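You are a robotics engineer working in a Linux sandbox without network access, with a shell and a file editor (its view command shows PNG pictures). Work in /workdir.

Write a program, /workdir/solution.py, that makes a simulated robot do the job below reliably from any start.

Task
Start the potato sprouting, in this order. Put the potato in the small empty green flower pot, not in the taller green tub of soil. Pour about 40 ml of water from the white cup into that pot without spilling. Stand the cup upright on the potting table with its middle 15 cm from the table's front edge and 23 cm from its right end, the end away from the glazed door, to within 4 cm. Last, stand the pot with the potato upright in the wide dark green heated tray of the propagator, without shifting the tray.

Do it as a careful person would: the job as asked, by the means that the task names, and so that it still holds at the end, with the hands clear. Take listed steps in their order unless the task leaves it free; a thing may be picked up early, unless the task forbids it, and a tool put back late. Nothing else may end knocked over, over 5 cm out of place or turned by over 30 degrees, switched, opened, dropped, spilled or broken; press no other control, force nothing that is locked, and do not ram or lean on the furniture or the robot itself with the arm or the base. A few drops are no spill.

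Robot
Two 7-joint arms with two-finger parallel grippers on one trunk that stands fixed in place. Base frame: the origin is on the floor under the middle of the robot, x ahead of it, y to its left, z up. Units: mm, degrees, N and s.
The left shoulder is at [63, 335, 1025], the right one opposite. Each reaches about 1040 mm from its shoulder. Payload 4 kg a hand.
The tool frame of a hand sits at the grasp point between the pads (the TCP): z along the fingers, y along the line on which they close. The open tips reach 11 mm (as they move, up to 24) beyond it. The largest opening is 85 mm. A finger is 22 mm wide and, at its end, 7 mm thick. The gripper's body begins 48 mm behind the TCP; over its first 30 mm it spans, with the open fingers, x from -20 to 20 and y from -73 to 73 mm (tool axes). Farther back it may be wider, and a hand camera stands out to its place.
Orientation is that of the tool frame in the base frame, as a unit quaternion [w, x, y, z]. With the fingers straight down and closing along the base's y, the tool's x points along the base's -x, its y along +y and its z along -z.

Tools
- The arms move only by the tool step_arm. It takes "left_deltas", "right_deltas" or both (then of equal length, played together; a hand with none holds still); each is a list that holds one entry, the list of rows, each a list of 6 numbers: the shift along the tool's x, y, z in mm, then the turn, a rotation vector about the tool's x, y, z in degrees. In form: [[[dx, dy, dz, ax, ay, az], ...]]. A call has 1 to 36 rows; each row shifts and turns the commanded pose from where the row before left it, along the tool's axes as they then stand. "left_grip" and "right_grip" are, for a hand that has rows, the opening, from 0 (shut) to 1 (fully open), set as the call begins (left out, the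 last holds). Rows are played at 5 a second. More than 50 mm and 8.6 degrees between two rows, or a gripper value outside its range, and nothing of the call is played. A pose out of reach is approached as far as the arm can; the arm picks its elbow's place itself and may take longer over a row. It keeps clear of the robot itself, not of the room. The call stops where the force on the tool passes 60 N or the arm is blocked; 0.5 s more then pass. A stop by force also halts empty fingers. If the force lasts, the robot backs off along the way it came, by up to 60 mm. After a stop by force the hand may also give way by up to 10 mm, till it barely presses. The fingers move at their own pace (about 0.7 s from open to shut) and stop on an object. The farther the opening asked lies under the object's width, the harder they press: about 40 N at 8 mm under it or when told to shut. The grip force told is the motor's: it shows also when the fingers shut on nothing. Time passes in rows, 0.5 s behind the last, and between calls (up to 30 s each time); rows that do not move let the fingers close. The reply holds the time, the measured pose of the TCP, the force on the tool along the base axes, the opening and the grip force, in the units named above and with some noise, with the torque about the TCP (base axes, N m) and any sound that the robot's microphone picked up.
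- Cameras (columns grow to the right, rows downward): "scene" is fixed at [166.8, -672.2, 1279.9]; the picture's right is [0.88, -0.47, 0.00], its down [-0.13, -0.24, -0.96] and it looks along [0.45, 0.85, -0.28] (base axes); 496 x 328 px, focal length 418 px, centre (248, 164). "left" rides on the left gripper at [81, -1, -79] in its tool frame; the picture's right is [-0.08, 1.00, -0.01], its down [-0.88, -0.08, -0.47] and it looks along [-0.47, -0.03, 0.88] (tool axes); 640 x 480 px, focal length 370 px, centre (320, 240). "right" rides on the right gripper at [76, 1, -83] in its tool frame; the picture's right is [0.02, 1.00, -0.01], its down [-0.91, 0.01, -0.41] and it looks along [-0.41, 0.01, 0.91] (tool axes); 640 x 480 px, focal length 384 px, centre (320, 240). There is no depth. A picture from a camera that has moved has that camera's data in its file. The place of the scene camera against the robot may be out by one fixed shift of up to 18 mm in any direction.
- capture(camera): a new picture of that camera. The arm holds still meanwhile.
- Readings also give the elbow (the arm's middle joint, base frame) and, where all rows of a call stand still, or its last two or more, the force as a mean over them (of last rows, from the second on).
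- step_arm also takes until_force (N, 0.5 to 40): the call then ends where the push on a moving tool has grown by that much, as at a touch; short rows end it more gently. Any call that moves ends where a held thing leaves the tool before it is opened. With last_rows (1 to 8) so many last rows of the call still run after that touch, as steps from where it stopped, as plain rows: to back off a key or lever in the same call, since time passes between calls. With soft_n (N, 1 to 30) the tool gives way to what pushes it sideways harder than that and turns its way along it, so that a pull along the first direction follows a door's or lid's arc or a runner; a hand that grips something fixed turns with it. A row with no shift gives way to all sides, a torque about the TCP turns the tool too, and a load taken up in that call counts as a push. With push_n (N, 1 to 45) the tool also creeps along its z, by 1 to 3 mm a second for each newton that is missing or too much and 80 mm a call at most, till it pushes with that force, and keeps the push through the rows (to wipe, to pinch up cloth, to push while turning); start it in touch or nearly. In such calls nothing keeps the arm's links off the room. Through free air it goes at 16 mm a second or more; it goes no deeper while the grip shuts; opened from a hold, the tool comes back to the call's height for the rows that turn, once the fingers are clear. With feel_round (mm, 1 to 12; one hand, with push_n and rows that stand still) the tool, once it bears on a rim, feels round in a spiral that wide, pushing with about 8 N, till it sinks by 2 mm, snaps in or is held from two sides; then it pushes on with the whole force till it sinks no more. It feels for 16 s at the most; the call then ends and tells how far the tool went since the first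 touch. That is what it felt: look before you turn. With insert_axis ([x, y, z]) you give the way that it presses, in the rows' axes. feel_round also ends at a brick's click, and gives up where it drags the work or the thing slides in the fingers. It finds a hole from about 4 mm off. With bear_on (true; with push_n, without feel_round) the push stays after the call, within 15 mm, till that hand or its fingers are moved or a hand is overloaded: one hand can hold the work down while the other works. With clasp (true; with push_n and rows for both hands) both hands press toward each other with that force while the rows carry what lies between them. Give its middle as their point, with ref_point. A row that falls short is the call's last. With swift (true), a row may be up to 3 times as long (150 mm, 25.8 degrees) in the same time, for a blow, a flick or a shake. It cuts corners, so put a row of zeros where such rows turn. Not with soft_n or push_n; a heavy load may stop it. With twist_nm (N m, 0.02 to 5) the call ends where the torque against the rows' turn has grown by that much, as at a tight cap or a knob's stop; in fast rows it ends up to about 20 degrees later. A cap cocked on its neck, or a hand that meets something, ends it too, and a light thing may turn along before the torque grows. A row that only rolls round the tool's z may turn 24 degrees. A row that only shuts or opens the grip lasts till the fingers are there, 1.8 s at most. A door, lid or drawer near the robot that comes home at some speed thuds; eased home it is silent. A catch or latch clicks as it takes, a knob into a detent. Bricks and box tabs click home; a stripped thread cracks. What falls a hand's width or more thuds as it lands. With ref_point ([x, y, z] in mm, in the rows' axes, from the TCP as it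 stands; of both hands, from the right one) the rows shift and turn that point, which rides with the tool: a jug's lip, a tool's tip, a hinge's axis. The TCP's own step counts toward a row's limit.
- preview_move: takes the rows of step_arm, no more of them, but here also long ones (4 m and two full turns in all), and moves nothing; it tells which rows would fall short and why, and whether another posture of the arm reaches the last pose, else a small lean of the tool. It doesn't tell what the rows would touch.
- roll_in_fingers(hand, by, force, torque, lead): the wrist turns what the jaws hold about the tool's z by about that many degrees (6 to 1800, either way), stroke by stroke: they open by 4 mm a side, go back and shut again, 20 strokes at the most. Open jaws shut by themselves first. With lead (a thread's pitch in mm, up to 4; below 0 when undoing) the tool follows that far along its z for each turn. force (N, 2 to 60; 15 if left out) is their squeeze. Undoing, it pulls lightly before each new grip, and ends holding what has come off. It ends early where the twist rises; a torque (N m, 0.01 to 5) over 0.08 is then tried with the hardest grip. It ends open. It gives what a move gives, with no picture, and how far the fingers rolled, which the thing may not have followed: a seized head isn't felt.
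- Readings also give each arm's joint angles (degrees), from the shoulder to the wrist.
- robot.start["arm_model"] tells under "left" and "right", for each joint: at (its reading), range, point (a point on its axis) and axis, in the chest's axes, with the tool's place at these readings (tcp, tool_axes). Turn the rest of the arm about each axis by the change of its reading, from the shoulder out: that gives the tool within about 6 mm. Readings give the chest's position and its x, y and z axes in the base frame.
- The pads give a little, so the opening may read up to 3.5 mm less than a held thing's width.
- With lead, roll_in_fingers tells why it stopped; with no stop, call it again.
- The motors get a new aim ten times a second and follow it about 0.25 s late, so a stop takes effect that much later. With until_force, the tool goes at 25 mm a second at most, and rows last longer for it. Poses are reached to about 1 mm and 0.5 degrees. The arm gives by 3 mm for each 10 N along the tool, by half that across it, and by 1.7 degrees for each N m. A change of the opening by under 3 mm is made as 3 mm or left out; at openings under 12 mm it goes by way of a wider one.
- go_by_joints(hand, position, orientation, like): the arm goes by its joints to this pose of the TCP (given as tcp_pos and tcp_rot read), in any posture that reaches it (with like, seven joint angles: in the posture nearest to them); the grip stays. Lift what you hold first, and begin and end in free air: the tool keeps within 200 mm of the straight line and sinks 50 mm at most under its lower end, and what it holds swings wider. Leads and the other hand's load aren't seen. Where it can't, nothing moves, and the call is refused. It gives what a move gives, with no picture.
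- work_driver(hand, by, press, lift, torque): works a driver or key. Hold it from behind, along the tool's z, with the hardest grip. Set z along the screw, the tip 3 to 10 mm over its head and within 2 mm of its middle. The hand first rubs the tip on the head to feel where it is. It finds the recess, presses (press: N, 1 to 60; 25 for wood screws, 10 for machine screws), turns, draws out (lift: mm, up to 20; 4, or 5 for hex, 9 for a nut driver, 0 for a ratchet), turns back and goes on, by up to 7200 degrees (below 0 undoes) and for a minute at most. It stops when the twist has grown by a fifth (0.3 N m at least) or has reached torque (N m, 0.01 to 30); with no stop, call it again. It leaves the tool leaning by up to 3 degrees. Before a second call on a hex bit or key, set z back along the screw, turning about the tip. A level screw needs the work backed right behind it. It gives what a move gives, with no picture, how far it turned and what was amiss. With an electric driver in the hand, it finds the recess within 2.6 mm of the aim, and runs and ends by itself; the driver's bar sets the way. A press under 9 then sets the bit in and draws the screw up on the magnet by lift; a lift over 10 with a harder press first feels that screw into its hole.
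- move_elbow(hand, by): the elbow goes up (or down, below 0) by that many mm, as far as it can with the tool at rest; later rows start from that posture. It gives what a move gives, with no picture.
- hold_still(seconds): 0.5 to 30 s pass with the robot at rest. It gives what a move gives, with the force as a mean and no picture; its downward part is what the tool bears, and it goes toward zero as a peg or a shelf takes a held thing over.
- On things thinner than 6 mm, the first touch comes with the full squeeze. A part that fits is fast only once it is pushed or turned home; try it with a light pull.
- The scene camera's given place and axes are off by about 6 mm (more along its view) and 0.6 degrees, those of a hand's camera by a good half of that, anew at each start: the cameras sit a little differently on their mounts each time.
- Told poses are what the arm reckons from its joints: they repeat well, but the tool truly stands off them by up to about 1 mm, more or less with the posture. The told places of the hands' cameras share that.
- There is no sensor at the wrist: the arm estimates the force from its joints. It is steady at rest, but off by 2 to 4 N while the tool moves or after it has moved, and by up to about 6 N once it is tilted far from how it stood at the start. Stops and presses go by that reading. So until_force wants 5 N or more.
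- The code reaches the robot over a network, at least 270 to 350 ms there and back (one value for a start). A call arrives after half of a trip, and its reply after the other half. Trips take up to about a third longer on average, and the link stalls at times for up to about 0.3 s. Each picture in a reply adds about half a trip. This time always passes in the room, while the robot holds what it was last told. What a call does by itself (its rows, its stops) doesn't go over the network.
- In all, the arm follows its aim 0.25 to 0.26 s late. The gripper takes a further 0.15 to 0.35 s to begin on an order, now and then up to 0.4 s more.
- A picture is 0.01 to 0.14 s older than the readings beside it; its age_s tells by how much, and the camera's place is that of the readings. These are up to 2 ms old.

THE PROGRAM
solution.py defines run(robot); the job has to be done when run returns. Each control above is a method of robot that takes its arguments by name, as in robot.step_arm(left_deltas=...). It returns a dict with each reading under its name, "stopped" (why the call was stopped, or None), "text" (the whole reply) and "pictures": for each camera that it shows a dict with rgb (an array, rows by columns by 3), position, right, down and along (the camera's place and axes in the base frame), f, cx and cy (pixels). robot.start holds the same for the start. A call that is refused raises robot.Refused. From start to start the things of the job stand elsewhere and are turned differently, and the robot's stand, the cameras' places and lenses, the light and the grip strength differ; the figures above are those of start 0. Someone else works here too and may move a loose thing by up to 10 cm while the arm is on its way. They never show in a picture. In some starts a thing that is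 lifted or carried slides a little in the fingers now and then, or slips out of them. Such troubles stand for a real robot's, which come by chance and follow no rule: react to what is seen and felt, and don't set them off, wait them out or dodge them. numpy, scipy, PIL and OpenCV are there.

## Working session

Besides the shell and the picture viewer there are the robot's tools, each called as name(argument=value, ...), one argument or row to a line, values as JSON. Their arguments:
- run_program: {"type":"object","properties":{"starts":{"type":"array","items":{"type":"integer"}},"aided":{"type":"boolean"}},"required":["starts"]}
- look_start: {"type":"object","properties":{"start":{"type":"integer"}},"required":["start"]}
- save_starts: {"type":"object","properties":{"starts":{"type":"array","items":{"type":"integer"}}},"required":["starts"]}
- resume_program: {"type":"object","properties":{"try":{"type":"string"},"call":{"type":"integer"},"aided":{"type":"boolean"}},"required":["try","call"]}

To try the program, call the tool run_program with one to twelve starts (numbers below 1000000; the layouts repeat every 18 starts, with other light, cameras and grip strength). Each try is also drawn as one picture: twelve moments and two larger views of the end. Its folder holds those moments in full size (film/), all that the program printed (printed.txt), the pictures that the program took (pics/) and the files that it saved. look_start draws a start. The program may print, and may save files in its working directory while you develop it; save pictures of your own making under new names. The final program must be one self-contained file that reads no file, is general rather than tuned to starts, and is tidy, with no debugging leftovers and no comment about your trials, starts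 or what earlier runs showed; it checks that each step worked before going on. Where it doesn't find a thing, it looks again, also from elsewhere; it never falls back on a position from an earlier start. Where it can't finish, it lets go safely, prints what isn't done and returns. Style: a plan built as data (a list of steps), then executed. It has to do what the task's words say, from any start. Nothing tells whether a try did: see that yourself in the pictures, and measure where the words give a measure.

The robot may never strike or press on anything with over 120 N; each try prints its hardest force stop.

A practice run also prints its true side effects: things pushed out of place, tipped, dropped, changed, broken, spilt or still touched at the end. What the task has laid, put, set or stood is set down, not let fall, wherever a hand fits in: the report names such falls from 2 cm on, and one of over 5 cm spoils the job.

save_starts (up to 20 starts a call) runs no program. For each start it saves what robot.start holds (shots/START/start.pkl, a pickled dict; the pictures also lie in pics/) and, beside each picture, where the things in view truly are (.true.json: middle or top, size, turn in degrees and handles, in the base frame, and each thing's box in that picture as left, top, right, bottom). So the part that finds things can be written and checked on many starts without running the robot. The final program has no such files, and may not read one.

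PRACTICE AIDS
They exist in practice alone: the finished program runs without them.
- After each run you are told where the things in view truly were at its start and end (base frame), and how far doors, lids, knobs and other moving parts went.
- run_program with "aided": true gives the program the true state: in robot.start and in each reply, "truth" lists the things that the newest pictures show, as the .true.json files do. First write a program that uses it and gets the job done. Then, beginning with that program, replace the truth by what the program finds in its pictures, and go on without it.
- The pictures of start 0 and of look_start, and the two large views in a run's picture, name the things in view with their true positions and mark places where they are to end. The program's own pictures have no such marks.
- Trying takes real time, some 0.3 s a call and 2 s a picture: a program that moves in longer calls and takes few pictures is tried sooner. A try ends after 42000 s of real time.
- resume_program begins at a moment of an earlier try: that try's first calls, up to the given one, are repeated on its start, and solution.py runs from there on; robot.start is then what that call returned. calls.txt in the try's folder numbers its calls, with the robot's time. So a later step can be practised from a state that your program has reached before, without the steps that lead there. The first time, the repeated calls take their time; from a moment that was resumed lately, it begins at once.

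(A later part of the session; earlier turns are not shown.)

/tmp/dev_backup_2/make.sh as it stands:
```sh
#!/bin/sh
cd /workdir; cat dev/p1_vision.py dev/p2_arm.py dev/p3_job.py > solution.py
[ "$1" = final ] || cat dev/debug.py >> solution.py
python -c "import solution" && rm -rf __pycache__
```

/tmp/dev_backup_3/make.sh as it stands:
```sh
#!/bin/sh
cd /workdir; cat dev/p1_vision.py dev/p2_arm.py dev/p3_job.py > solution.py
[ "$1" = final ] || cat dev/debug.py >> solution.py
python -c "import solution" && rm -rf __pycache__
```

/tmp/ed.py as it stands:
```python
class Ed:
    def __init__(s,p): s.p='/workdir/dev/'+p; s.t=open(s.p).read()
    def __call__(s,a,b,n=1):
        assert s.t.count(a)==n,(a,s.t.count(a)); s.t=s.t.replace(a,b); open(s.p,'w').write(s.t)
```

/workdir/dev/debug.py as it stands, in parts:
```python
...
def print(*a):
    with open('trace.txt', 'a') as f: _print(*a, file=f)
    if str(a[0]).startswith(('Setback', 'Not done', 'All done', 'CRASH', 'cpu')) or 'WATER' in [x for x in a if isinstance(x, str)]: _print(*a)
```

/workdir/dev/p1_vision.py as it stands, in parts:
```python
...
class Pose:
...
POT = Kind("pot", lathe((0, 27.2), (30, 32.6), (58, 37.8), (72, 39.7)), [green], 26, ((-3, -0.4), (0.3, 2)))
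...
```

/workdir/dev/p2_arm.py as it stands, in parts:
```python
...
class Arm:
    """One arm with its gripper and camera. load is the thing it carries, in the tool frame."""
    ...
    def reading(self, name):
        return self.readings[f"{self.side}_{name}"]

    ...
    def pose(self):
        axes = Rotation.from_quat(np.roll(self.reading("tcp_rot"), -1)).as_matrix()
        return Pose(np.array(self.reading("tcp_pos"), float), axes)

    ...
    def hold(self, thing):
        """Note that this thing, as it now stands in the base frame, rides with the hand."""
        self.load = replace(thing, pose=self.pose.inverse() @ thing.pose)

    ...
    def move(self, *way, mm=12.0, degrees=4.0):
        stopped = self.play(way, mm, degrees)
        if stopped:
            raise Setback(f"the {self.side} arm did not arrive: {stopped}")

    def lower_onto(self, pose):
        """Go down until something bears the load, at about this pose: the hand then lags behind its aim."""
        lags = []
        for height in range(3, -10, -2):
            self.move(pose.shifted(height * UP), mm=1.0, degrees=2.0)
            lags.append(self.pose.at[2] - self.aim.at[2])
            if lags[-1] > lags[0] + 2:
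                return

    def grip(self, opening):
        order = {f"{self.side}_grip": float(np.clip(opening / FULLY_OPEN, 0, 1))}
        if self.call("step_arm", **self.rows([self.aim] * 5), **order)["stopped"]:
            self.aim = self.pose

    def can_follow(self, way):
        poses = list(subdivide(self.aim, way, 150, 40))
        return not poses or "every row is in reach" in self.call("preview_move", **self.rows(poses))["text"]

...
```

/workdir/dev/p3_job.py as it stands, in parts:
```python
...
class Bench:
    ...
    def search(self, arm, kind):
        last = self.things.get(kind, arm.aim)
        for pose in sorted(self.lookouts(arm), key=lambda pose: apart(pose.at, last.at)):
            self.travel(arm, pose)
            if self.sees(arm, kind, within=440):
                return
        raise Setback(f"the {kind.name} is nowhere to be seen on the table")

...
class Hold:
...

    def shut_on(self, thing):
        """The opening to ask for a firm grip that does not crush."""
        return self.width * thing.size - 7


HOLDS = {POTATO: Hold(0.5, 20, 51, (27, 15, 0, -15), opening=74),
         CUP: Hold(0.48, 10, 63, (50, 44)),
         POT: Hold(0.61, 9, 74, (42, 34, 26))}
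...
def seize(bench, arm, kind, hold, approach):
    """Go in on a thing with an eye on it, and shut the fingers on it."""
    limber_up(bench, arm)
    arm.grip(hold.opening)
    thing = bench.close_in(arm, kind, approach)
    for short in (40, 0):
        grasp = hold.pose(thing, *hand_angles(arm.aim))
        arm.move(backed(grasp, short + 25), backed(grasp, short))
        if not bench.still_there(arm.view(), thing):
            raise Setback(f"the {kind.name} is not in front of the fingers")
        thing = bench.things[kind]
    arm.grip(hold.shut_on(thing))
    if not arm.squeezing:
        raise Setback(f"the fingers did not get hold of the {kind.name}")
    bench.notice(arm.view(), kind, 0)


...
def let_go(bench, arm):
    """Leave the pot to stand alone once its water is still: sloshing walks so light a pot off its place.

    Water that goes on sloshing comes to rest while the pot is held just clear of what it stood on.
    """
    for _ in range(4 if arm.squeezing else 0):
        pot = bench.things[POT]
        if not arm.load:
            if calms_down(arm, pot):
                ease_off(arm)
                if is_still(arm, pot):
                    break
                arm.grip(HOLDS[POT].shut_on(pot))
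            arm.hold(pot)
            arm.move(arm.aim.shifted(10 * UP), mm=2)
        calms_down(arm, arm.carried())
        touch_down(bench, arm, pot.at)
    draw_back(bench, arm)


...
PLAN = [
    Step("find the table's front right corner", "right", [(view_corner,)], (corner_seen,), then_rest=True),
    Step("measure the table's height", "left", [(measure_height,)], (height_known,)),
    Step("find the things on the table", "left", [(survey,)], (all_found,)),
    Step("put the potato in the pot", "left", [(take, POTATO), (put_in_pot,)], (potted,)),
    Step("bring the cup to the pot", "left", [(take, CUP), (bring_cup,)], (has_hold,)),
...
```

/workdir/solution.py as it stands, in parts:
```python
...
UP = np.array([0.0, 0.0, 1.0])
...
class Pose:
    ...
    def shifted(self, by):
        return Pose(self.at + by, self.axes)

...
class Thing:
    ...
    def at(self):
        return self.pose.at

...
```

```bash
cd /workdir; sed -n '/== take/,$p' runs/051_start1001/trace.txt | grep -v "see pot \|see cup" | cut -c1-150 | head -32; python - <<'E'
import pickle,numpy as np,cv2
log=pickle.load(open('runs/051_start1001/log.pkl','rb'))
for i,(n,r) in enumerate(log[:62]):
    if n=='step_arm' and 'left_grip' in r['args']: print(i,round(r['args']['left_grip']*85,1),r['left_gripper_width'],r['left_gripper_force'],r['left_tcp_pos'],r['left_force'],r['stopped'])
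import glob
for f in sorted(glob.glob('runs/05[01]*/log.pkl'))+sorted(glob.glob('runs/04[12]*/log.pkl')):
    log=pickle.load(open(f,'rb')); o=[]; w={'left':85,'right':85}
    for i,(n,r) in enumerate(log):
        for s in w:
            if n=='step_arm' and s+'_grip' in r['args']:
                a=r['args'][s+'_grip']*85
                if a<w[s]-12 and a!=74 and abs(a-74)>.01: o.append((round(a,1),r[s+'_gripper_width'],round(r[s+'_gripper_force'])))
                w[s]=r[s+'_gripper_width']
    print(f[5:-8],*o)
E
```

```text
#14 t27 == take
#17 t37 at left [393.0, 245.0, 1010.0] [-16.0, 15.0] J [-18, -2, -30, 118, -4, 49, 6] E 1445
#18 t37 see potato ([417.2, 239.2, 889.0], 1.025, 0.98, 35)
#20 t40 see potato None
Setback: the potato is not in front of the fingers.
#23 t48 at left [451.0, 90.0, 1039.0] [-32.0, 25.0] J [-3, 8, -39, 107, 8, 42, -7] E 1442
#25 t48 == take
#28 t54 at left [392.0, 247.0, 1010.0] [-17.0, 15.0] J [-17, -2, -28, 118, -4, 49, 7] E 1445
#29 t54 see potato ([446.8, 197.4, 889.0], 1.003, 0.98, 28)
#31 t57 at left [422.0, 206.0, 1010.0] [-19.0, 15.0] J [-12, 4, -32, 112, 3, 49, -3] E 1445
#32 t57 see potato ([446.3, 197.7, 889.0], 1.001, 1.0, 30)
#34 t59 see potato ([446.5, 197.8, 889.0], 1.0, 1.0, 28)
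#36 t61 see potato ([446.4, 197.7, 889.0], 1.001, 0.84, 18)
Setback: the fingers did not get hold of the potato.
#40 t71 at left [451.0, 89.0, 1039.0] [-32.0, 25.0] J [-4, 8, -40, 107, 9, 42, -7] E 1442
#42 t71 == take
#45 t76 at left [422.0, 206.0, 1010.0] [-18.0, 15.0] J [-13, 4, -33, 112, 4, 49, -4] E 1445
#46 t76 see potato ([446.4, 198.1, 889.0], 1.002, 1.0, 30)
#48 t79 see potato ([446.7, 197.9, 889.0], 1.0, 1.0, 27)
#50 t81 see potato ([446.4, 197.5, 889.0], 1.0, 0.82, 17)
Setback: the fingers did not get hold of the potato.
#54 t90 at left [451.0, 89.0, 1039.0] [-32.0, 25.0] J [-4, 8, -40, 106, 10, 42, -8] E 1442
#56 t90 == take
#59 t96 at left [422.0, 206.0, 1010.0] [-19.0, 15.0] J [-14, 4, -34, 112, 4, 49, -3] E 1445
#60 t96 see potato ([446.8, 198.8, 889.0], 1.0, 1.0, 29)
#62 t98 see potato ([446.8, 198.6, 889.0], 0.999, 1.0, 28)
#64 t101 see potato ([447.1, 198.6, 889.0], 1.002, 0.81, 17)
Setback: the fingers did not get hold of the potato.
#68 t110 at left [451.0, 89.0, 1039.0] [-32.0, 25.0] J [-5, 8, -41, 107, 10, 42, -8] E 1442
#70 t110 == take
#73 t116 at left [423.0, 207.0, 1010.0] [-19.0, 15.0] J [-15, 4, -35, 112, 3, 49, -3] E 1445
#74 t116 see potato ([447.5, 198.7, 889.0], 1.002, 1.0, 29)
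15 74.0 74.4 0.1 [480.6, -49.9, 1189.7] [-1.0, 0.4, 1.1] None
21 85.0 85.2 0.0 [402.9, 243.4, 971.3] [-0.8, 1.7, 0.7] None
26 74.0 74.4 0.0 [451.0, 89.3, 1039.5] [0.1, 2.3, -0.7] None
37 44.1 45.6 3.5 [442.3, 198.9, 932.5] [0.2, 2.1, 1.6] None
38 85.0 85.2 0.1 [442.3, 198.9, 932.5] [0.0, 2.4, 1.4] None
43 74.0 74.4 0.0 [451.0, 89.3, 1038.6] [-0.4, 1.8, 0.5] None
51 44.0 45.6 3.0 [441.8, 199.5, 932.3] [-0.8, -1.4, 3.0] None
52 85.0 85.2 0.0 [441.7, 199.5, 932.3] [-0.5, -0.8, 2.8] None
57 74.0 74.4 0.1 [450.9, 89.5, 1038.8] [0.1, 0.3, -1.2] None
050_start1001 (44.7, 52.0, 19) (56.4, 62.8, 18) (67.6, 73.6, 15) (67.0, 75.6, 30) (66.0, 75.6, 28)
050_start1008 (42.4, 50.0, 39) (56.2, 62.4, 36) (67.5, 73.5, 36) (67.2, 76.0, 38)
050_start1010 (44.3, 52.4, 38) (55.7, 62.1, 22) (67.0, 73.3, 22) (66.7, 71.6, 20)
050_start1013 (44.9, 51.2, 13) (56.9, 62.9, 12) (68.4, 74.9, 12) (67.5, 74.1, 12)
051_start1001 (44.1, 45.6, 4) (44.0, 45.6, 3) (44.1, 45.6, 3) (44.0, 45.6, 4)
051_start1010 (44.4, 52.4, 38) (56.0, 62.1, 22) (67.4, 74.5, 24) (66.9, 73.6, 32)
051_start1013 (45.2, 52.8, 16) (56.7, 62.9, 12) (67.9, 75.7, 18) (67.4, 72.0, 10)
051_start1018 (44.4, 53.6, 22) (56.2, 62.9, 15) (67.8, 74.4, 15) (66.9, 75.6, 21)
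051_start1019 (44.9, 51.6, 20) (56.6, 62.4, 20) (68.0, 74.8, 20) (67.4, 73.2, 19)
051_start1020 (44.7, 52.4, 34) (56.2, 62.4, 32) (67.0, 75.6, 32) (66.8, 71.7, 20)
042_start205 (44.5, 52.8, 29) (56.4, 62.4, 28) (68.2, 74.1, 19)
042_start210 (45.1, 52.4, 24) (56.6, 62.4, 16) (68.8, 75.6, 18)
042_start212 (44.6, 52.8, 20) (56.6, 62.3, 17) (67.8, 73.9, 15)
042_start215 (44.9, 48.8, 10) (55.6, 62.4, 20) (64.0, 76.0, 26) (63.7, 71.2, 24)
042_start22 (44.7, 51.3, 24) (56.4, 62.7, 19) (67.7, 75.6, 30)
042_start235 (44.8, 51.3, 16) (56.7, 62.7, 15) (67.8, 76.0, 21)
042_start239 (44.8, 51.6, 24) (56.4, 62.8, 24) (67.3, 76.4, 20)
042_start242 (46.9, 52.8, 22) (56.5, 61.5, 20) (67.9, 74.8, 22)
042_start245 (44.5, 52.1, 24) (56.0, 62.4, 22) (67.1, 71.7, 13)
042_start28 (44.5, 49.9, 20) (56.8, 62.4, 20) (67.9, 73.7, 20)
```

```bash
cd /workdir; sed -n '/== take/,/== put_in/p' runs/050_start1001/trace.txt | head -16 | cut -c1-140; python - <<'E'
import pickle,numpy as np,cv2
rows=[]
for run,ids in (('051_start1001',(18,32,36)),('050_start1001',None)):
    log=pickle.load(open(f'runs/{run}/log.pkl','rb'))
    if not ids:
        g=[i for i,(n,r) in enumerate(log) if n=='step_arm' and r['args'].get('left_grip',1)<.6][0]; ids=(g-3,g-1,g+1); print(g,log[g][1]['left_tcp_pos'])
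    rows.append(np.hstack([log[i][1]['pictures']['left']['rgb'][100:,100:560] for i in ids]))
cv2.imwrite('/tmp/m.png',np.vstack(rows)[...,::-1])
E
```

```text
#14 t26 == take
#17 t35 at left [393.0, 245.0, 1011.0] [-17.0, 15.0] J [-19, -2, -30, 118, -4, 49, 8] E 1445
#18 t35 see potato ([417.2, 239.6, 889.3], 1.024, 0.98, 34)
#20 t37 see potato ([417.2, 239.4, 889.3], 1.018, 0.97, 34)
#22 t39 see potato ([417.6, 239.4, 889.3], 1.013, 1.0, 27)
#24 t42 see potato ([417.4, 238.9, 889.3], 1.013, 0.97, 34)
#26 t44 load [0.4, 0.0, 20.0] [15.0, 0.2, -55.3] 0.97 w 52.0 18.5
#26 t44 == put_in_pot
#38 t64 == take
#41 t71 at left [430.0, -84.0, 981.0] [-15.0, 50.0] J [75, 23, 9, 114, 79, 34, -118] E 1410
#42 t71 see cup ([495.7, -104.9, 889.3], 1.01, 1.0, 79)
#44 t74 see cup ([496.2, -104.8, 889.3], 1.008, 0.98, 76)
#46 t76 see cup ([496.3, -104.6, 889.3], 1.007, 0.98, 73)
#48 t78 see cup ([496.9, -104.8, 889.3], 1.0, 1.0, 77)
#50 t81 load [1.2, -0.4, 9.8] [43.9, -0.1, -36.8] 1.0 w 62.8 17.8
#50 t81 == bring_cup
23 [412.1, 240.6, 932.7]
```

View /tmp/m.png

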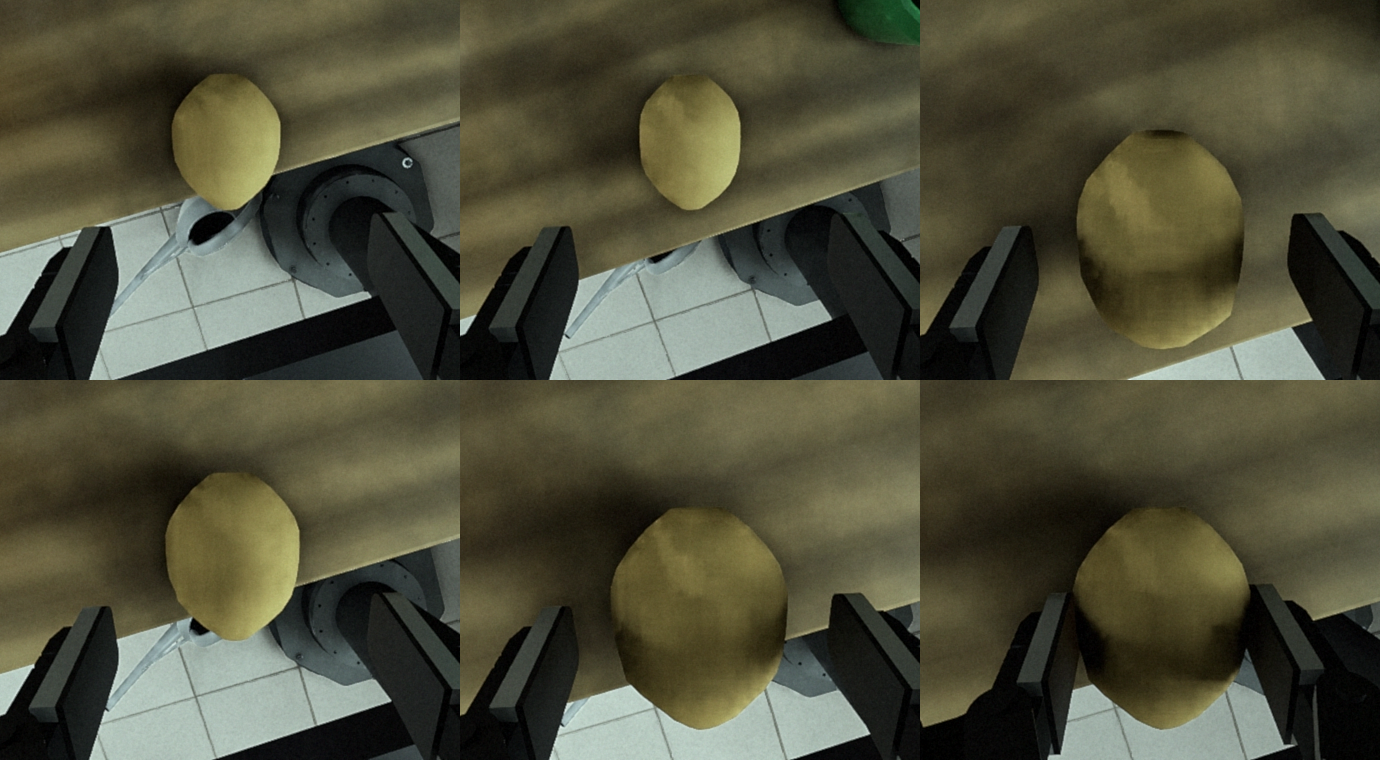

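```bash
cd /workdir; cat > /tmp/e4.py <<'E'
import sys; sys.path.insert(0,'/tmp')
from ed import Ed
rep=Ed('p2_arm.py')
rep('''    def can_follow''','''    def squeeze(self, width):
        """Shut the fingers on something about this wide, a little at a time until they hold it firmly."""
        for under in (7, 10.5, 14):
            self.grip(width - under)
            if self.reading("gripper_force") > 14:
                return

    def can_follow''')
rep=Ed('p3_job.py')
rep('''
    def shut_on(self, thing):
        """The opening to ask for a firm grip that does not crush."""
        return self.width * thing.size - 7
''','')
rep("arm.grip(hold.shut_on(thing))","arm.squeeze(hold.width * thing.size)")
rep("arm.grip(HOLDS[POT].shut_on(pot))","arm.squeeze(HOLDS[POT].width * pot.size)")
E
python /tmp/e4.py; sh dev/make.sh
cat > dev/rel.py <<'E'
import sys,glob,re
for run in sorted(sum([glob.glob(f'/workdir/runs/{a}*') for a in sys.argv[1:]],[])):
    o=[]
    for l in open(run+'/trace.txt'):
        if m:=re.search(r'== (let_go|stand|keep_at)',l): o.append('\n   '+m[1] if m[1]!='keep_at' else '')
        elif m:=re.search(r'stir (\S+) w \S+ (\S+) F .* rate (\S+)',l): o.append('%d%s%s'%(1000*float(m[1]),'o' if float(m[2])<3 else '','!' if float(m[3])>5 else ''))
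        elif m:=re.search(r'touch at (\S+) aim (\S+) .*, (\S+)\]',l): o.append('[z%s a%s F%s]'%m.groups())
        elif l.startswith('Setback'): o.append(l.strip())
    print(run.split('/')[-1],*o)
E
python dev/rel.py 051
```

```text
051_start1001 Setback: the potato is not in front of the fingers. Setback: the fingers did not get hold of the potato. Setback: the fingers did not get hold of the potato. Setback: the fingers did not get hold of the potato. Setback: the fingers did not get hold of the potato.
051_start1010 
   let_go 22! 23! 14! 18 14 13 0o 0o 
   stand [z-0.1 a-3.0 F6.9] 
   stand [z-0.1 a-3.0 F2.2] 1 0 4o 3o 
051_start1013 
   let_go 38! 41! 48! 42! 39! 11 3 [z0.2 a-3.0 F2.4] 2 1 1o 0o 
   stand [z-0.1 a-3.0 F1.8] 
   stand [z-0.6 a-5.0 F5.2] 1 0 0o 0o 
051_start1018 
   let_go 54! 42! 82! 57! 73! 23 3 2 [z-0.1 a-3.0 F3.8] 1 0 0o 1o 
   stand [z0.2 a-3.0 F4.3] 
   stand [z0.1 a-3.0 F1.9] 2 0 0o 0o 
051_start1019 
   let_go 6 5 5o 2o 
   stand [z0.1 a-1.0 F1.6] 
   stand [z0.0 a-3.0 F4.2] 2 1 1o 1o 
051_start1020 
   let_go 34! 60! 31! 34! 36! 32 4 2 [z-0.2 a-3.0 F5.6] 1 0 0o 0o 
   stand [z-0.2 a-3.0 F5.6] 
   stand [z0.1 a-1.0 F1.5] 1 1 2o 2o 
```

```bash
cd /workdir; python - <<'E'
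import pickle,numpy as np,glob,re
for run in sorted(glob.glob('runs/051*')):
    log=pickle.load(open(run+'/log.pkl','rb'))
    for i,z,a in re.findall(r'#(\d+) t\d+ touch at (\S+) aim (\S+)',open(run+'/trace.txt').read()):
        i,z,a=int(i),float(z),float(a); s='left' if 'left_deltas' in log[i][1]['args'] else 'right'
        z0=log[i][1][s+'_tcp_pos'][2]-z; n=int((3-a)/2)+1; aims=[10]+list(range(3,int(a)-1,-2))
        print(run[-4:],s,[(h,round(log[j][1][s+'_tcp_pos'][2]-z0-h,1),round(log[j][1][s+'_force'][2])) for h,j in zip(aims,range(i-n,i+1))])
E
```

```text
1010 left [(10, -0.3, 1), (3, -0.9, 2), (1, 0.3, 1), (-1, 1.0, 3), (-3, 2.9, 7)]
1010 right [(10, -0.1, -3), (3, -0.1, -2), (1, 0.7, -2), (-1, 1.0, -1), (-3, 2.9, 2)]
1013 right [(10, 0.3, -4), (3, 0.6, -3), (1, 0.3, -3), (-1, 1.2, -2), (-3, 3.2, 2)]
1013 left [(10, 0.6, -2), (3, -0.2, -2), (1, -0.3, -2), (-1, 0.9, 0), (-3, 2.9, 2)]
1013 right [(10, -0.6, 0), (3, 1.5, 0), (1, 1.2, 0), (-1, 1.4, 0), (-3, 2.7, 2), (-5, 4.4, 5)]
1018 right [(10, -0.1, -3), (3, 0.1, -3), (1, -0.2, -3), (-1, 1.0, -1), (-3, 2.9, 4)]
1018 left [(10, 0.5, 2), (3, 0.8, 1), (1, 0.5, 2), (-1, 1.2, 2), (-3, 3.2, 4)]
1018 right [(10, -0.9, -1), (3, 0.6, -1), (1, 0.1, -2), (-1, 1.2, -1), (-3, 3.1, 2)]
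1019 left [(10, -1.4, -1), (3, -1.8, -2), (1, -0.8, -2), (-1, 1.1, 2)]
1019 right [(10, -0.1, 2), (3, 0.0, 0), (1, 0.6, 0), (-1, 1.0, 1), (-3, 3.0, 4)]
1020 right [(10, 0.3, -1), (3, 0.3, -1), (1, -0.0, -1), (-1, 0.8, 1), (-3, 2.8, 6)]
1020 left [(10, -0.8, 1), (3, -0.3, -1), (1, 0.3, 0), (-1, 0.9, 2), (-3, 2.8, 6)]
1020 right [(10, -0.6, -1), (3, -1.1, 1), (1, -0.8, -1), (-1, 1.1, 2)]
```

```bash
cd /workdir; cat > /tmp/e5.py <<'E'
import sys; sys.path.insert(0,'/tmp')
from ed import Ed
rep=Ed('p2_arm.py')
rep('''        lags = []
        for height in range(3, -10, -2):
            self.move(pose.shifted(height * UP), mm=1.0, degrees=2.0)
            lags.append(self.pose.at[2] - self.aim.at[2])
            if lags[-1] > lags[0] + 2:
                return
''','''        for depth in (0, 3.5, 5.5, 7.5, 9.5):
            self.move(pose.shifted(-depth * UP), mm=1.0, degrees=2.0)
            if self.pose.at[2] > self.aim.at[2] + 3:
                return
''')
E
python /tmp/e5.py; sh dev/make.sh; echo 'del PLAN[6:]' >> solution.py
```

```text
(no output)
```

run_program(
  starts=[1001,300,301,302,303,304,305,306,307,308,309,310],
  aided=true,
)

```text
start 1001: the program ran to its end; ended at 104 s after 62 calls; force stops 0; side effects: nursery pot is still touched; degreaser cup is still touched; picture: runs/052_start1001/film.png
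truly, at the start (base frame, mm): potato middle [417.0, 239.0, 913.0], turned 162.0 degrees; nursery pot middle [480.0, 70.0, 926.0], turned 89.0 degrees; degreaser cup middle [496.0, -104.0, 925.0], turned -157.0 degrees; potting table top top [470.0, 36.0, 890.0], turned -92.0 degrees; propagator tray top [710.0, 26.0, 894.0], turned -92.0 degrees; grow light switch middle [661.0, -102.0, 1232.0], turned to -14.0 degrees (shut -14.0, open 14.0); propagator heat dial middle [592.0, 131.0, 916.0], turned to 0.0 degrees (shut 0.0, open 180.0); clay pot middle [508.0, 422.0, 944.0], turned -64.0 degrees; heated propagator middle [720.0, 25.0, 1067.0], turned -92.0 degrees
truly, at the end (base frame, mm): potato middle [478.0, 69.0, 922.0], turned 135.0 degrees; nursery pot middle [479.0, 67.0, 926.0], turned 94.0 degrees; degreaser cup middle [437.0, 152.0, 1023.0], turned 139.0 degrees; propagator tray top [710.0, 26.0, 894.0], turned -92.0 degrees; propagator heat dial middle [592.0, 131.0, 916.0], turned to 0.0 degrees (shut 0.0, open 180.0); clay pot middle [508.0, 422.0, 944.0], turned -64.0 degrees; heated propagator middle [720.0, 25.0, 1067.0], turned -92.0 degrees; grow light switch middle [661.0, -102.0, 1232.0], turned to -14.0 degrees (shut -14.0, open 14.0); tub of potting soil middle [758.0, 400.0, 950.0], turned -67.0 degrees
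truly, parts that move: grow light switch turns from -14 (shut) to 14 (open) degrees: -14 at the start, -14 to -14 on the way, -14 at the end; propagator heat dial turns from 0 (shut) to 180 (open) degrees: 0 at the start, 0 to 0 on the way, 0 at the end; chervil drawer slides from 0 (shut) to 115 (open) mm: 0 at the start, 0 to 0 on the way, 0 at the end; cress drawer slides from 0 (shut) to 115 (open) mm: 0 at the start, 0 to 0 on the way, 0 at the end; poppy drawer slides from 0 (shut) to 115 (open) mm: 0 at the start, 0 to 0 on the way, 0 at the end; leek drawer slides from 0 (shut) to 115 (open) mm: 0 at the start, 0 to 0 on the way, 0 at the end; key safe door turns from 0 (shut) to 110 (open) degrees: 0 at the start, 0 to 0 on the way, 0 at the end; third code wheel turns from 0 (shut) to 240 (open) degrees: 0 at the start, 0 to 0 on the way, 0 at the end
cpu 9 #62 t104 water [] z [888.5]

start 300: the program ran to its end; ended at 115 s after 62 calls; force stops 0; side effects: nursery pot is still touched; degreaser cup is still touched; picture: runs/052_start300/film.png
truly, at the start (base frame, mm): potato middle [514.0, 138.0, 926.0], turned -97.0 degrees; nursery pot middle [452.0, 57.0, 939.0], turned -97.0 degrees; degreaser cup middle [441.0, -94.0, 938.0], turned -133.0 degrees; potting table top top [448.0, 27.0, 903.0], turned -97.0 degrees; propagator tray top [687.0, -2.0, 907.0], turned -97.0 degrees; grow light switch middle [628.0, -126.0, 1245.0], turned to -14.0 degrees (shut -14.0, open 14.0); propagator heat dial middle [578.0, 112.0, 929.0], turned to 0.0 degrees (shut 0.0, open 180.0); heated propagator middle [697.0, -3.0, 1080.0], turned -97.0 degrees; clay pot middle [520.0, 409.0, 957.0], turned -65.0 degrees
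truly, at the end (base frame, mm): potato middle [452.0, 58.0, 934.0], turned -66.0 degrees; nursery pot middle [452.0, 57.0, 939.0], turned -100.0 degrees; degreaser cup middle [419.0, 144.0, 1035.0], turned 157.0 degrees; propagator tray top [687.0, -2.0, 907.0], turned -97.0 degrees; propagator heat dial middle [578.0, 112.0, 929.0], turned to 0.0 degrees (shut 0.0, open 180.0); clay pot middle [520.0, 409.0, 957.0], turned -65.0 degrees; heated propagator middle [697.0, -3.0, 1080.0], turned -97.0 degrees; grow light switch middle [628.0, -126.0, 1245.0], turned to -14.0 degrees (shut -14.0, open 14.0); tub of potting soil middle [746.0, 370.0, 963.0], turned -94.0 degrees
truly, parts that move: grow light switch turns from -14 (shut) to 14 (open) degrees: -14 at the start, -14 to -14 on the way, -14 at the end; propagator heat dial turns from 0 (shut) to 180 (open) degrees: 0 at the start, 0 to 0 on the way, 0 at the end; chervil drawer slides from 0 (shut) to 115 (open) mm: 0 at the start, 0 to 0 on the way, 0 at the end; cress drawer slides from 0 (shut) to 115 (open) mm: 0 at the start, 0 to 0 on the way, 0 at the end; poppy drawer slides from 0 (shut) to 115 (open) mm: 0 at the start, 0 to 0 on the way, 0 at the end
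cpu 9 #62 t114 water [] z [901.9]

start 301: the program ran to its end; ended at 116 s after 65 calls; force stops 0; side effects: nursery pot is still touched; degreaser cup is still touched; picture: runs/052_start301/film.png
truly, at the start (base frame, mm): potato middle [553.0, 304.0, 915.0], turned -16.0 degrees; nursery pot middle [521.0, 78.0, 927.0], turned 105.0 degrees; degreaser cup middle [523.0, -78.0, 927.0], turned -90.0 degrees; potting table top top [523.0, 42.0, 892.0], turned -90.0 degrees; propagator tray top [763.0, 42.0, 895.0], turned -90.0 degrees; clay pot middle [561.0, 429.0, 945.0], turned -148.0 degrees; propagator heat dial middle [641.0, 142.0, 917.0], turned to 0.0 degrees (shut 0.0, open 180.0); grow light switch middle [720.0, -88.0, 1234.0], turned to -14.0 degrees (shut -14.0, open 14.0)
truly, at the end (base frame, mm): potato middle [524.0, 83.0, 923.0], turned -66.0 degrees; nursery pot middle [524.0, 82.0, 927.0], turned 125.0 degrees; degreaser cup middle [476.0, 162.0, 1029.0], turned -151.0 degrees; potting table top top [523.0, 42.0, 892.0], turned -90.0 degrees; propagator tray top [763.0, 42.0, 895.0], turned -90.0 degrees; propagator heat dial middle [641.0, 142.0, 917.0], turned to 0.0 degrees (shut 0.0, open 180.0); clay pot middle [561.0, 429.0, 945.0], turned -148.0 degrees; heated propagator middle [773.0, 42.0, 1069.0], turned -90.0 degrees; grow light switch middle [720.0, -88.0, 1234.0], turned to -14.0 degrees (shut -14.0, open 14.0); tub of potting soil middle [775.0, 429.0, 952.0], turned -57.0 degrees
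truly, parts that move: propagator heat dial turns from 0 (shut) to 180 (open) degrees: 0 at the start, 0 to 0 on the way, 0 at the end; grow light switch turns from -14 (shut) to 14 (open) degrees: -14 at the start, -14 to -14 on the way, -14 at the end; key safe door turns from 0 (shut) to 110 (open) degrees: 0 at the start, 0 to 0 on the way, 0 at the end
cpu 10 #65 t115 water [] z [890.4]

start 302: the program ran to its end; ended at 133 s after 79 calls; force stops 0; side effects: nursery pot is still touched; degreaser cup is still touched; picture: runs/052_start302/film.png
truly, at the start (base frame, mm): potato middle [452.0, 319.0, 918.0], turned 164.0 degrees; nursery pot middle [510.0, 91.0, 930.0], turned -86.0 degrees; degreaser cup middle [519.0, -58.0, 929.0], turned -86.0 degrees; potting table top top [511.0, 62.0, 894.0], turned -86.0 degrees; propagator tray top [751.0, 77.0, 898.0], turned -86.0 degrees; clay pot middle [508.0, 442.0, 948.0], turned -53.0 degrees; grow light switch middle [716.0, -56.0, 1236.0], turned to -14.0 degrees (shut -14.0, open 14.0); propagator heat dial middle [623.0, 169.0, 920.0], turned to 0.0 degrees (shut 0.0, open 180.0)
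truly, at the end (base frame, mm): potato middle [517.0, 96.0, 927.0], turned 130.0 degrees; nursery pot middle [516.0, 96.0, 930.0], turned -97.0 degrees; degreaser cup middle [460.0, 174.0, 1026.0], turned -143.0 degrees; propagator tray top [751.0, 77.0, 898.0], turned -86.0 degrees; propagator heat dial middle [623.0, 169.0, 920.0], turned to 0.0 degrees (shut 0.0, open 180.0); clay pot middle [508.0, 442.0, 948.0], turned -53.0 degrees; heated propagator middle [761.0, 77.0, 1072.0], turned -86.0 degrees; grow light switch middle [716.0, -56.0, 1236.0], turned to -14.0 degrees (shut -14.0, open 14.0); tub of potting soil middle [742.0, 450.0, 954.0], turned -126.0 degrees
truly, parts that move: grow light switch turns from -14 (shut) to 14 (open) degrees: -14 at the start, -14 to -14 on the way, -14 at the end; propagator heat dial turns from 0 (shut) to 180 (open) degrees: 0 at the start, 0 to 0 on the way, 0 at the end
Setback: the potato is not in front of the fingers.
cpu 10 #79 t132 water [] z [892.7]

start 303: the program ran to its end; ended at 128 s after 76 calls; force stops 0; side effects: nursery pot is still touched; degreaser cup is still touched; picture: runs/052_start303/film.png
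truly, at the start (base frame, mm): potato middle [510.0, 255.0, 926.0], turned 11.0 degrees; nursery pot middle [463.0, 93.0, 938.0], turned 133.0 degrees; degreaser cup middle [496.0, -62.0, 937.0], turned 90.0 degrees; potting table top top [480.0, 51.0, 902.0], turned -88.0 degrees; propagator tray top [720.0, 58.0, 906.0], turned -88.0 degrees; clay pot middle [513.0, 428.0, 956.0], turned -120.0 degrees; grow light switch middle [680.0, -73.0, 1244.0], turned to -14.0 degrees (shut -14.0, open 14.0); propagator heat dial middle [595.0, 154.0, 928.0], turned to 0.0 degrees (shut 0.0, open 180.0); heated propagator middle [730.0, 58.0, 1080.0], turned -88.0 degrees; tub of potting soil middle [719.0, 435.0, 962.0], turned -128.0 degrees
truly, at the end (base frame, mm): potato middle [464.0, 91.0, 934.0], turned -58.0 degrees; nursery pot middle [465.0, 90.0, 938.0], turned 131.0 degrees; degreaser cup middle [413.0, 168.0, 1035.0], turned 35.0 degrees; propagator tray top [720.0, 58.0, 906.0], turned -88.0 degrees; propagator heat dial middle [595.0, 154.0, 928.0], turned to 0.0 degrees (shut 0.0, open 180.0); clay pot middle [513.0, 428.0, 956.0], turned -120.0 degrees; heated propagator middle [730.0, 58.0, 1080.0], turned -88.0 degrees; grow light switch middle [680.0, -73.0, 1244.0], turned to -14.0 degrees (shut -14.0, open 14.0); tub of potting soil middle [719.0, 435.0, 962.0], turned -128.0 degrees
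truly, parts that move: grow light switch turns from -14 (shut) to 14 (open) degrees: -14 at the start, -14 to -14 on the way, -14 at the end; propagator heat dial turns from 0 (shut) to 180 (open) degrees: 0 at the start, 0 to 0 on the way, 0 at the end; chervil drawer slides from 0 (shut) to 115 (open) mm: 0 at the start, 0 to 0 on the way, 0 at the end; cress drawer slides from 0 (shut) to 115 (open) mm: 0 at the start, 0 to 0 on the way, 0 at the end; poppy drawer slides from 0 (shut) to 115 (open) mm: 0 at the start, 0 to 0 on the way, 0 at the end
Setback: the potato is not in front of the fingers.
cpu 11 #76 t127 water [] z [901.1]

start 304: the program ran to its end; ended at 109 s after 63 calls; force stops 0; side effects: nursery pot is still touched; degreaser cup is still touched; picture: runs/052_start304/film.png
truly, at the start (base frame, mm): potato middle [541.0, 257.0, 931.0], turned -31.0 degrees; nursery pot middle [482.0, 25.0, 943.0], turned -146.0 degrees; degreaser cup middle [469.0, -114.0, 942.0], turned -94.0 degrees; potting table top top [477.0, 5.0, 907.0], turned -94.0 degrees; propagator tray top [716.0, -9.0, 911.0], turned -94.0 degrees; grow light switch middle [665.0, -136.0, 1249.0], turned to -14.0 degrees (shut -14.0, open 14.0); propagator heat dial middle [600.0, 98.0, 933.0], turned to 0.0 degrees (shut 0.0, open 180.0); clay pot middle [530.0, 397.0, 961.0], turned -87.0 degrees
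truly, at the end (base frame, mm): potato middle [483.0, 34.0, 938.0], turned 3.0 degrees; nursery pot middle [480.0, 34.0, 943.0], turned -136.0 degrees; degreaser cup middle [437.0, 118.0, 1040.0], turned -157.0 degrees; potting table top top [477.0, 5.0, 907.0], turned -94.0 degrees; propagator tray top [716.0, -9.0, 911.0], turned -94.0 degrees; propagator heat dial middle [600.0, 98.0, 933.0], turned to 0.0 degrees (shut 0.0, open 180.0); clay pot middle [530.0, 397.0, 961.0], turned -87.0 degrees; heated propagator middle [726.0, -10.0, 1085.0], turned -94.0 degrees; grow light switch middle [665.0, -136.0, 1249.0], turned to -14.0 degrees (shut -14.0, open 14.0); tub of potting soil middle [745.0, 370.0, 967.0], turned -96.0 degrees
truly, parts that move: grow light switch turns from -14 (shut) to 14 (open) degrees: -14 at the start, -14 to -14 on the way, -14 at the end; propagator heat dial turns from 0 (shut) to 180 (open) degrees: 0 at the start, 0 to 0 on the way, 0 at the end; chervil drawer slides from 0 (shut) to 115 (open) mm: 0 at the start, 0 to 0 on the way, 0 at the end; cress drawer slides from 0 (shut) to 115 (open) mm: 0 at the start, 0 to 0 on the way, 0 at the end
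cpu 10 #63 t109 water [] z [904.8]

start 305: the program ran to its end; ended at 113 s after 62 calls; force stops 0; side effects: nursery pot is still touched; degreaser cup is still touched; picture: runs/052_start305/film.png
truly, at the start (base frame, mm): potato middle [502.0, 297.0, 928.0], turned 46.0 degrees; nursery pot middle [494.0, 63.0, 940.0], turned 102.0 degrees; degreaser cup middle [526.0, -88.0, 939.0], turned 66.0 degrees; potting table top top [492.0, 50.0, 904.0], turned -89.0 degrees; propagator tray top [732.0, 55.0, 908.0], turned -89.0 degrees; grow light switch middle [691.0, -76.0, 1246.0], turned to -14.0 degrees (shut -14.0, open 14.0); propagator heat dial middle [608.0, 153.0, 930.0], turned to 0.0 degrees (shut 0.0, open 180.0); clay pot middle [519.0, 428.0, 958.0], turned -142.0 degrees; heated propagator middle [742.0, 55.0, 1082.0], turned -89.0 degrees
truly, at the end (base frame, mm): potato middle [492.0, 70.0, 937.0], turned -45.0 degrees; nursery pot middle [493.0, 70.0, 940.0], turned 110.0 degrees; degreaser cup middle [439.0, 150.0, 1036.0], turned 9.0 degrees; potting table top top [492.0, 50.0, 904.0], turned -89.0 degrees; propagator tray top [732.0, 55.0, 908.0], turned -89.0 degrees; propagator heat dial middle [608.0, 153.0, 930.0], turned to 0.0 degrees (shut 0.0, open 180.0); clay pot middle [519.0, 428.0, 958.0], turned -142.0 degrees; heated propagator middle [742.0, 55.0, 1082.0], turned -89.0 degrees; grow light switch middle [691.0, -76.0, 1246.0], turned to -14.0 degrees (shut -14.0, open 14.0); tub of potting soil middle [743.0, 425.0, 964.0], turned -121.0 degrees
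truly, parts that move: grow light switch turns from -14 (shut) to 14 (open) degrees: -14 at the start, -14 to -14 on the way, -14 at the end; propagator heat dial turns from 0 (shut) to 180 (open) degrees: 0 at the start, 0 to 0 on the way, 0 at the end; key safe door turns from 0 (shut) to 110 (open) degrees: 0 at the start, 0 to 0 on the way, 0 at the end
cpu 9 #62 t112 water [] z [903.0]

start 306: the program ran to its end; ended at 112 s after 65 calls; force stops 0; side effects: nursery pot is still touched; degreaser cup is still touched; picture: runs/052_start306/film.png
truly, at the start (base frame, mm): potato middle [539.0, 281.0, 926.0], turned -36.0 degrees; nursery pot middle [499.0, 46.0, 938.0], turned 30.0 degrees; degreaser cup middle [511.0, -105.0, 938.0], turned 27.0 degrees; potting table top top [512.0, 32.0, 902.0], turned -89.0 degrees; propagator tray top [752.0, 35.0, 906.0], turned -89.0 degrees; grow light switch middle [710.0, -95.0, 1245.0], turned to -14.0 degrees (shut -14.0, open 14.0); clay pot middle [539.0, 417.0, 956.0], turned -77.0 degrees; propagator heat dial middle [629.0, 134.0, 928.0], turned to 0.0 degrees (shut 0.0, open 180.0)
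truly, at the end (base frame, mm): potato middle [502.0, 48.0, 934.0], turned -5.0 degrees; nursery pot middle [500.0, 47.0, 938.0], turned 32.0 degrees; degreaser cup middle [446.0, 127.0, 1035.0], turned -28.0 degrees; potting table top top [512.0, 32.0, 902.0], turned -89.0 degrees; propagator tray top [752.0, 35.0, 906.0], turned -89.0 degrees; propagator heat dial middle [629.0, 134.0, 928.0], turned to 0.0 degrees (shut 0.0, open 180.0); clay pot middle [539.0, 417.0, 956.0], turned -77.0 degrees; heated propagator middle [762.0, 36.0, 1080.0], turned -89.0 degrees; grow light switch middle [710.0, -95.0, 1245.0], turned to -14.0 degrees (shut -14.0, open 14.0); tub of potting soil middle [769.0, 422.0, 962.0], turned -55.0 degrees
truly, parts that move: grow light switch turns from -14 (shut) to 14 (open) degrees: -14 at the start, -14 to -14 on the way, -14 at the end; propagator heat dial turns from 0 (shut) to 180 (open) degrees: 0 at the start, 0 to 0 on the way, 0 at the end; key safe door turns from 0 (shut) to 110 (open) degrees: 0 at the start, 0 to 0 on the way, 0 at the end
cpu 9 #65 t112 water [] z [900.0]

start 307: the program ran to its end; ended at 108 s after 63 calls; force stops 0; side effects: nursery pot is still touched; degreaser cup is still touched; picture: runs/052_start307/film.png
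truly, at the start (base frame, mm): potato middle [514.0, 216.0, 924.0], turned 77.0 degrees; nursery pot middle [460.0, 93.0, 936.0], turned 21.0 degrees; degreaser cup middle [505.0, -65.0, 936.0], turned -55.0 degrees; potting table top top [474.0, 53.0, 900.0], turned -86.0 degrees; propagator tray top [713.0, 68.0, 904.0], turned -86.0 degrees; grow light switch middle [678.0, -65.0, 1243.0], turned to -14.0 degrees (shut -14.0, open 14.0); clay pot middle [489.0, 442.0, 954.0], turned -75.0 degrees; propagator heat dial middle [585.0, 160.0, 926.0], turned to 0.0 degrees (shut 0.0, open 180.0)
truly, at the end (base frame, mm): potato middle [454.0, 95.0, 932.0], turned 161.0 degrees; nursery pot middle [457.0, 94.0, 937.0], turned 24.0 degrees; degreaser cup middle [405.0, 174.0, 1034.0], turned -111.0 degrees; propagator tray top [713.0, 68.0, 904.0], turned -86.0 degrees; propagator heat dial middle [585.0, 160.0, 926.0], turned to 0.0 degrees (shut 0.0, open 180.0); clay pot middle [489.0, 442.0, 954.0], turned -75.0 degrees; heated propagator middle [723.0, 68.0, 1078.0], turned -86.0 degrees; grow light switch middle [678.0, -65.0, 1243.0], turned to -14.0 degrees (shut -14.0, open 14.0); tub of potting soil middle [705.0, 446.0, 961.0], turned -60.0 degrees
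truly, parts that move: grow light switch turns from -14 (shut) to 14 (open) degrees: -14 at the start, -14 to -14 on the way, -14 at the end; propagator heat dial turns from 0 (shut) to 180 (open) degrees: 0 at the start, 0 to 0 on the way, 0 at the end; chervil drawer slides from 0 (shut) to 115 (open) mm: 0 at the start, 0 to 0 on the way, 0 at the end; cress drawer slides from 0 (shut) to 115 (open) mm: 0 at the start, 0 to 0 on the way, 0 at the end
cpu 8 #63 t107 water [] z [898.9]

start 308: the program ran to its end; ended at 112 s after 62 calls; force stops 0; side effects: nursery pot is still touched; degreaser cup is still touched; picture: runs/052_start308/film.png
truly, at the start (base frame, mm): potato middle [487.0, 165.0, 917.0], turned -169.0 degrees; nursery pot middle [477.0, 78.0, 929.0], turned -88.0 degrees; degreaser cup middle [499.0, -80.0, 928.0], turned 32.0 degrees; potting table top top [478.0, 48.0, 893.0], turned -88.0 degrees; propagator tray top [718.0, 54.0, 897.0], turned -88.0 degrees; propagator heat dial middle [593.0, 151.0, 919.0], turned to 0.0 degrees (shut 0.0, open 180.0); clay pot middle [508.0, 436.0, 947.0], turned -47.0 degrees; grow light switch middle [678.0, -77.0, 1235.0], turned to -14.0 degrees (shut -14.0, open 14.0); heated propagator middle [728.0, 55.0, 1071.0], turned -88.0 degrees; tub of potting soil middle [719.0, 431.0, 953.0], turned -29.0 degrees
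truly, at the end (base frame, mm): potato middle [477.0, 79.0, 924.0], turned -50.0 degrees; nursery pot middle [478.0, 78.0, 929.0], turned -85.0 degrees; degreaser cup middle [423.0, 156.0, 1025.0], turned -24.0 degrees; propagator tray top [718.0, 54.0, 897.0], turned -88.0 degrees; propagator heat dial middle [593.0, 151.0, 919.0], turned to 0.0 degrees (shut 0.0, open 180.0); clay pot middle [508.0, 436.0, 947.0], turned -47.0 degrees; heated propagator middle [728.0, 55.0, 1071.0], turned -88.0 degrees; grow light switch middle [678.0, -77.0, 1235.0], turned to -14.0 degrees (shut -14.0, open 14.0); tub of potting soil middle [719.0, 431.0, 953.0], turned -29.0 degrees
truly, parts that move: propagator heat dial turns from 0 (shut) to 180 (open) degrees: 0 at the start, 0 to 0 on the way, 0 at the end; grow light switch turns from -14 (shut) to 14 (open) degrees: -14 at the start, -14 to -14 on the way, -14 at the end; key safe door turns from 0 (shut) to 110 (open) degrees: 0 at the start, 0 to 0 on the way, 0 at the end
cpu 9 #62 t111 water [] z [891.3]

start 309: the program ran to its end; ended at 111 s after 65 calls; force stops 0; side effects: nursery pot is still touched; degreaser cup is still touched; picture: runs/052_start309/film.png
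truly, at the start (base frame, mm): potato middle [594.0, 257.0, 923.0], turned 26.0 degrees; nursery pot middle [528.0, 70.0, 936.0], turned -92.0 degrees; degreaser cup middle [523.0, -89.0, 935.0], turned -160.0 degrees; potting table top top [527.0, 40.0, 900.0], turned -92.0 degrees; propagator tray top [767.0, 33.0, 904.0], turned -92.0 degrees; grow light switch middle [720.0, -96.0, 1242.0], turned to -14.0 degrees (shut -14.0, open 14.0); clay pot middle [569.0, 412.0, 954.0], turned -117.0 degrees
truly, at the end (base frame, mm): potato middle [527.0, 75.0, 933.0], turned -45.0 degrees; nursery pot middle [526.0, 73.0, 936.0], turned -83.0 degrees; degreaser cup middle [478.0, 155.0, 1033.0], turned 141.0 degrees; propagator tray top [767.0, 33.0, 904.0], turned -92.0 degrees; propagator heat dial middle [648.0, 136.0, 926.0], turned to 0.0 degrees (shut 0.0, open 180.0); clay pot middle [569.0, 412.0, 954.0], turned -117.0 degrees; heated propagator middle [777.0, 32.0, 1077.0], turned -92.0 degrees; grow light switch middle [720.0, -96.0, 1242.0], turned to -14.0 degrees (shut -14.0, open 14.0); tub of potting soil middle [811.0, 410.0, 960.0], turned -149.0 degrees
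truly, parts that move: grow light switch turns from -14 (shut) to 14 (open) degrees: -14 at the start, -14 to -14 on the way, -14 at the end; propagator heat dial turns from 0 (shut) to 180 (open) degrees: 0 at the start, 0 to 0 on the way, 0 at the end
cpu 9 #65 t110 water [] z [897.7]

start 310: the program ran to its end; ended at 109 s after 63 calls; force stops 0; side effects: nursery pot is still touched; degreaser cup is still touched; picture: runs/052_start310/film.png
truly, at the start (base frame, mm): potato middle [514.0, 247.0, 928.0], turned -114.0 degrees; nursery pot middle [506.0, 30.0, 940.0], turned 141.0 degrees; degreaser cup middle [515.0, -138.0, 940.0], turned -93.0 degrees; potting table top top [521.0, -18.0, 904.0], turned -93.0 degrees; propagator tray top [761.0, -31.0, 908.0], turned -93.0 degrees; grow light switch middle [710.0, -159.0, 1247.0], turned to -14.0 degrees (shut -14.0, open 14.0); propagator heat dial middle [645.0, 75.0, 930.0], turned to 0.0 degrees (shut 0.0, open 180.0); clay pot middle [577.0, 353.0, 958.0], turned -125.0 degrees
truly, at the end (base frame, mm): potato middle [508.0, 40.0, 937.0], turned 76.0 degrees; nursery pot middle [509.0, 37.0, 940.0], turned 141.0 degrees; degreaser cup middle [462.0, 118.0, 1037.0], turned -139.0 degrees; potting table top top [521.0, -18.0, 904.0], turned -93.0 degrees; propagator tray top [761.0, -31.0, 908.0], turned -93.0 degrees; propagator heat dial middle [645.0, 75.0, 930.0], turned to 0.0 degrees (shut 0.0, open 180.0); clay pot middle [577.0, 353.0, 958.0], turned -125.0 degrees; heated propagator middle [771.0, -32.0, 1082.0], turned -93.0 degrees; grow light switch middle [710.0, -159.0, 1247.0], turned to -14.0 degrees (shut -14.0, open 14.0); tub of potting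 soil middle [798.0, 350.0, 964.0], turned -111.0 degrees
truly, parts that move: grow light switch turns from -14 (shut) to 14 (open) degrees: -14 at the start, -14 to -14 on the way, -14 at the end; propagator heat dial turns from 0 (shut) to 180 (open) degrees: 0 at the start, 0 to 0 on the way, 0 at the end; key safe door turns from 0 (shut) to 110 (open) degrees: 0 at the start, 0 to 0 on the way, 0 at the end
cpu 8 #63 t108 water [] z [902.4]
```

```bash
cd /workdir; cat > dev/grips.py <<'E'
import sys,glob,pickle
for f in sorted(sum([glob.glob(f'/workdir/runs/{a}*/log.pkl') for a in sys.argv[1:]],[])):
    log=pickle.load(open(f,'rb')); o=[]
    for i,(n,r) in enumerate(log):
        for s in ('left','right'):
            if n=='step_arm' and s+'_grip' in r['args'] and r[s+'_gripper_force']>2.5: o.append((round(r['args'][s+'_grip']*85),r[s+'_gripper_width'],round(r[s+'_gripper_force'])))
    print(f[14:-8],*o)
E
python dev/grips.py 052; sed -n 35,38p runs/051_start1001/calls.txt
cd /workdir; cat dev/p1_vision.py dev/p2_arm.py dev/p3_job.py - > solution.py <<'E'

def calibrate(v): return Pose(np.zeros(3)), 1.0
_run=run
def run(robot):
    p=next(iter(robot.start['pictures'].values())); robot.start['pictures'].setdefault('right',p)
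    robot.start.update({k:v for k,v in robot.step_arm(left_deltas=[[[0,0,-30,0,0,0]]*6]).items() if k!='pictures'})
    del PLAN[4:]
    g=Arm.grip
    def grip(s,o): g(s,o); print('grip',round(o,1),s.opening,s.reading('gripper_force'))
    Arm.grip=grip
    _run(robot)
E
```

```text
052_start1001 (45, 52.0, 20) (57, 63.2, 18) (68, 75.2, 19)
052_start300 (44, 52.5, 38) (56, 62.5, 30) (67, 73.2, 24)
052_start301 (45, 54.8, 21) (56, 62.0, 14) (67, 72.8, 12) (64, 72.0, 22)
052_start302 (43, 52.5, 34) (57, 61.7, 19) (68, 71.6, 10) (64, 70.3, 23)
052_start303 (44, 53.6, 36) (56, 62.0, 25) (68, 71.6, 20)
052_start304 (45, 51.7, 26) (57, 61.9, 25) (69, 74.1, 24)
052_start305 (45, 52.4, 34) (57, 61.6, 21) (68, 74.8, 32)
052_start306 (45, 50.5, 13) (41, 50.5, 22) (57, 62.7, 13) (53, 62.3, 22) (68, 73.3, 9) (65, 72.6, 14)
052_start307 (45, 52.0, 20) (57, 62.8, 14) (53, 62.4, 23) (68, 75.6, 20)
052_start308 (45, 52.5, 35) (56, 62.1, 21) (68, 74.4, 22)
052_start309 (45, 50.4, 15) (57, 62.7, 18) (68, 75.3, 19)
052_start310 (45, 52.1, 33) (57, 62.9, 22) (68, 75.3, 21)
35 61.3 s step_arm
36 61.6 s capture
37 64.0 s step_arm
38 66.5 s step_arm
```

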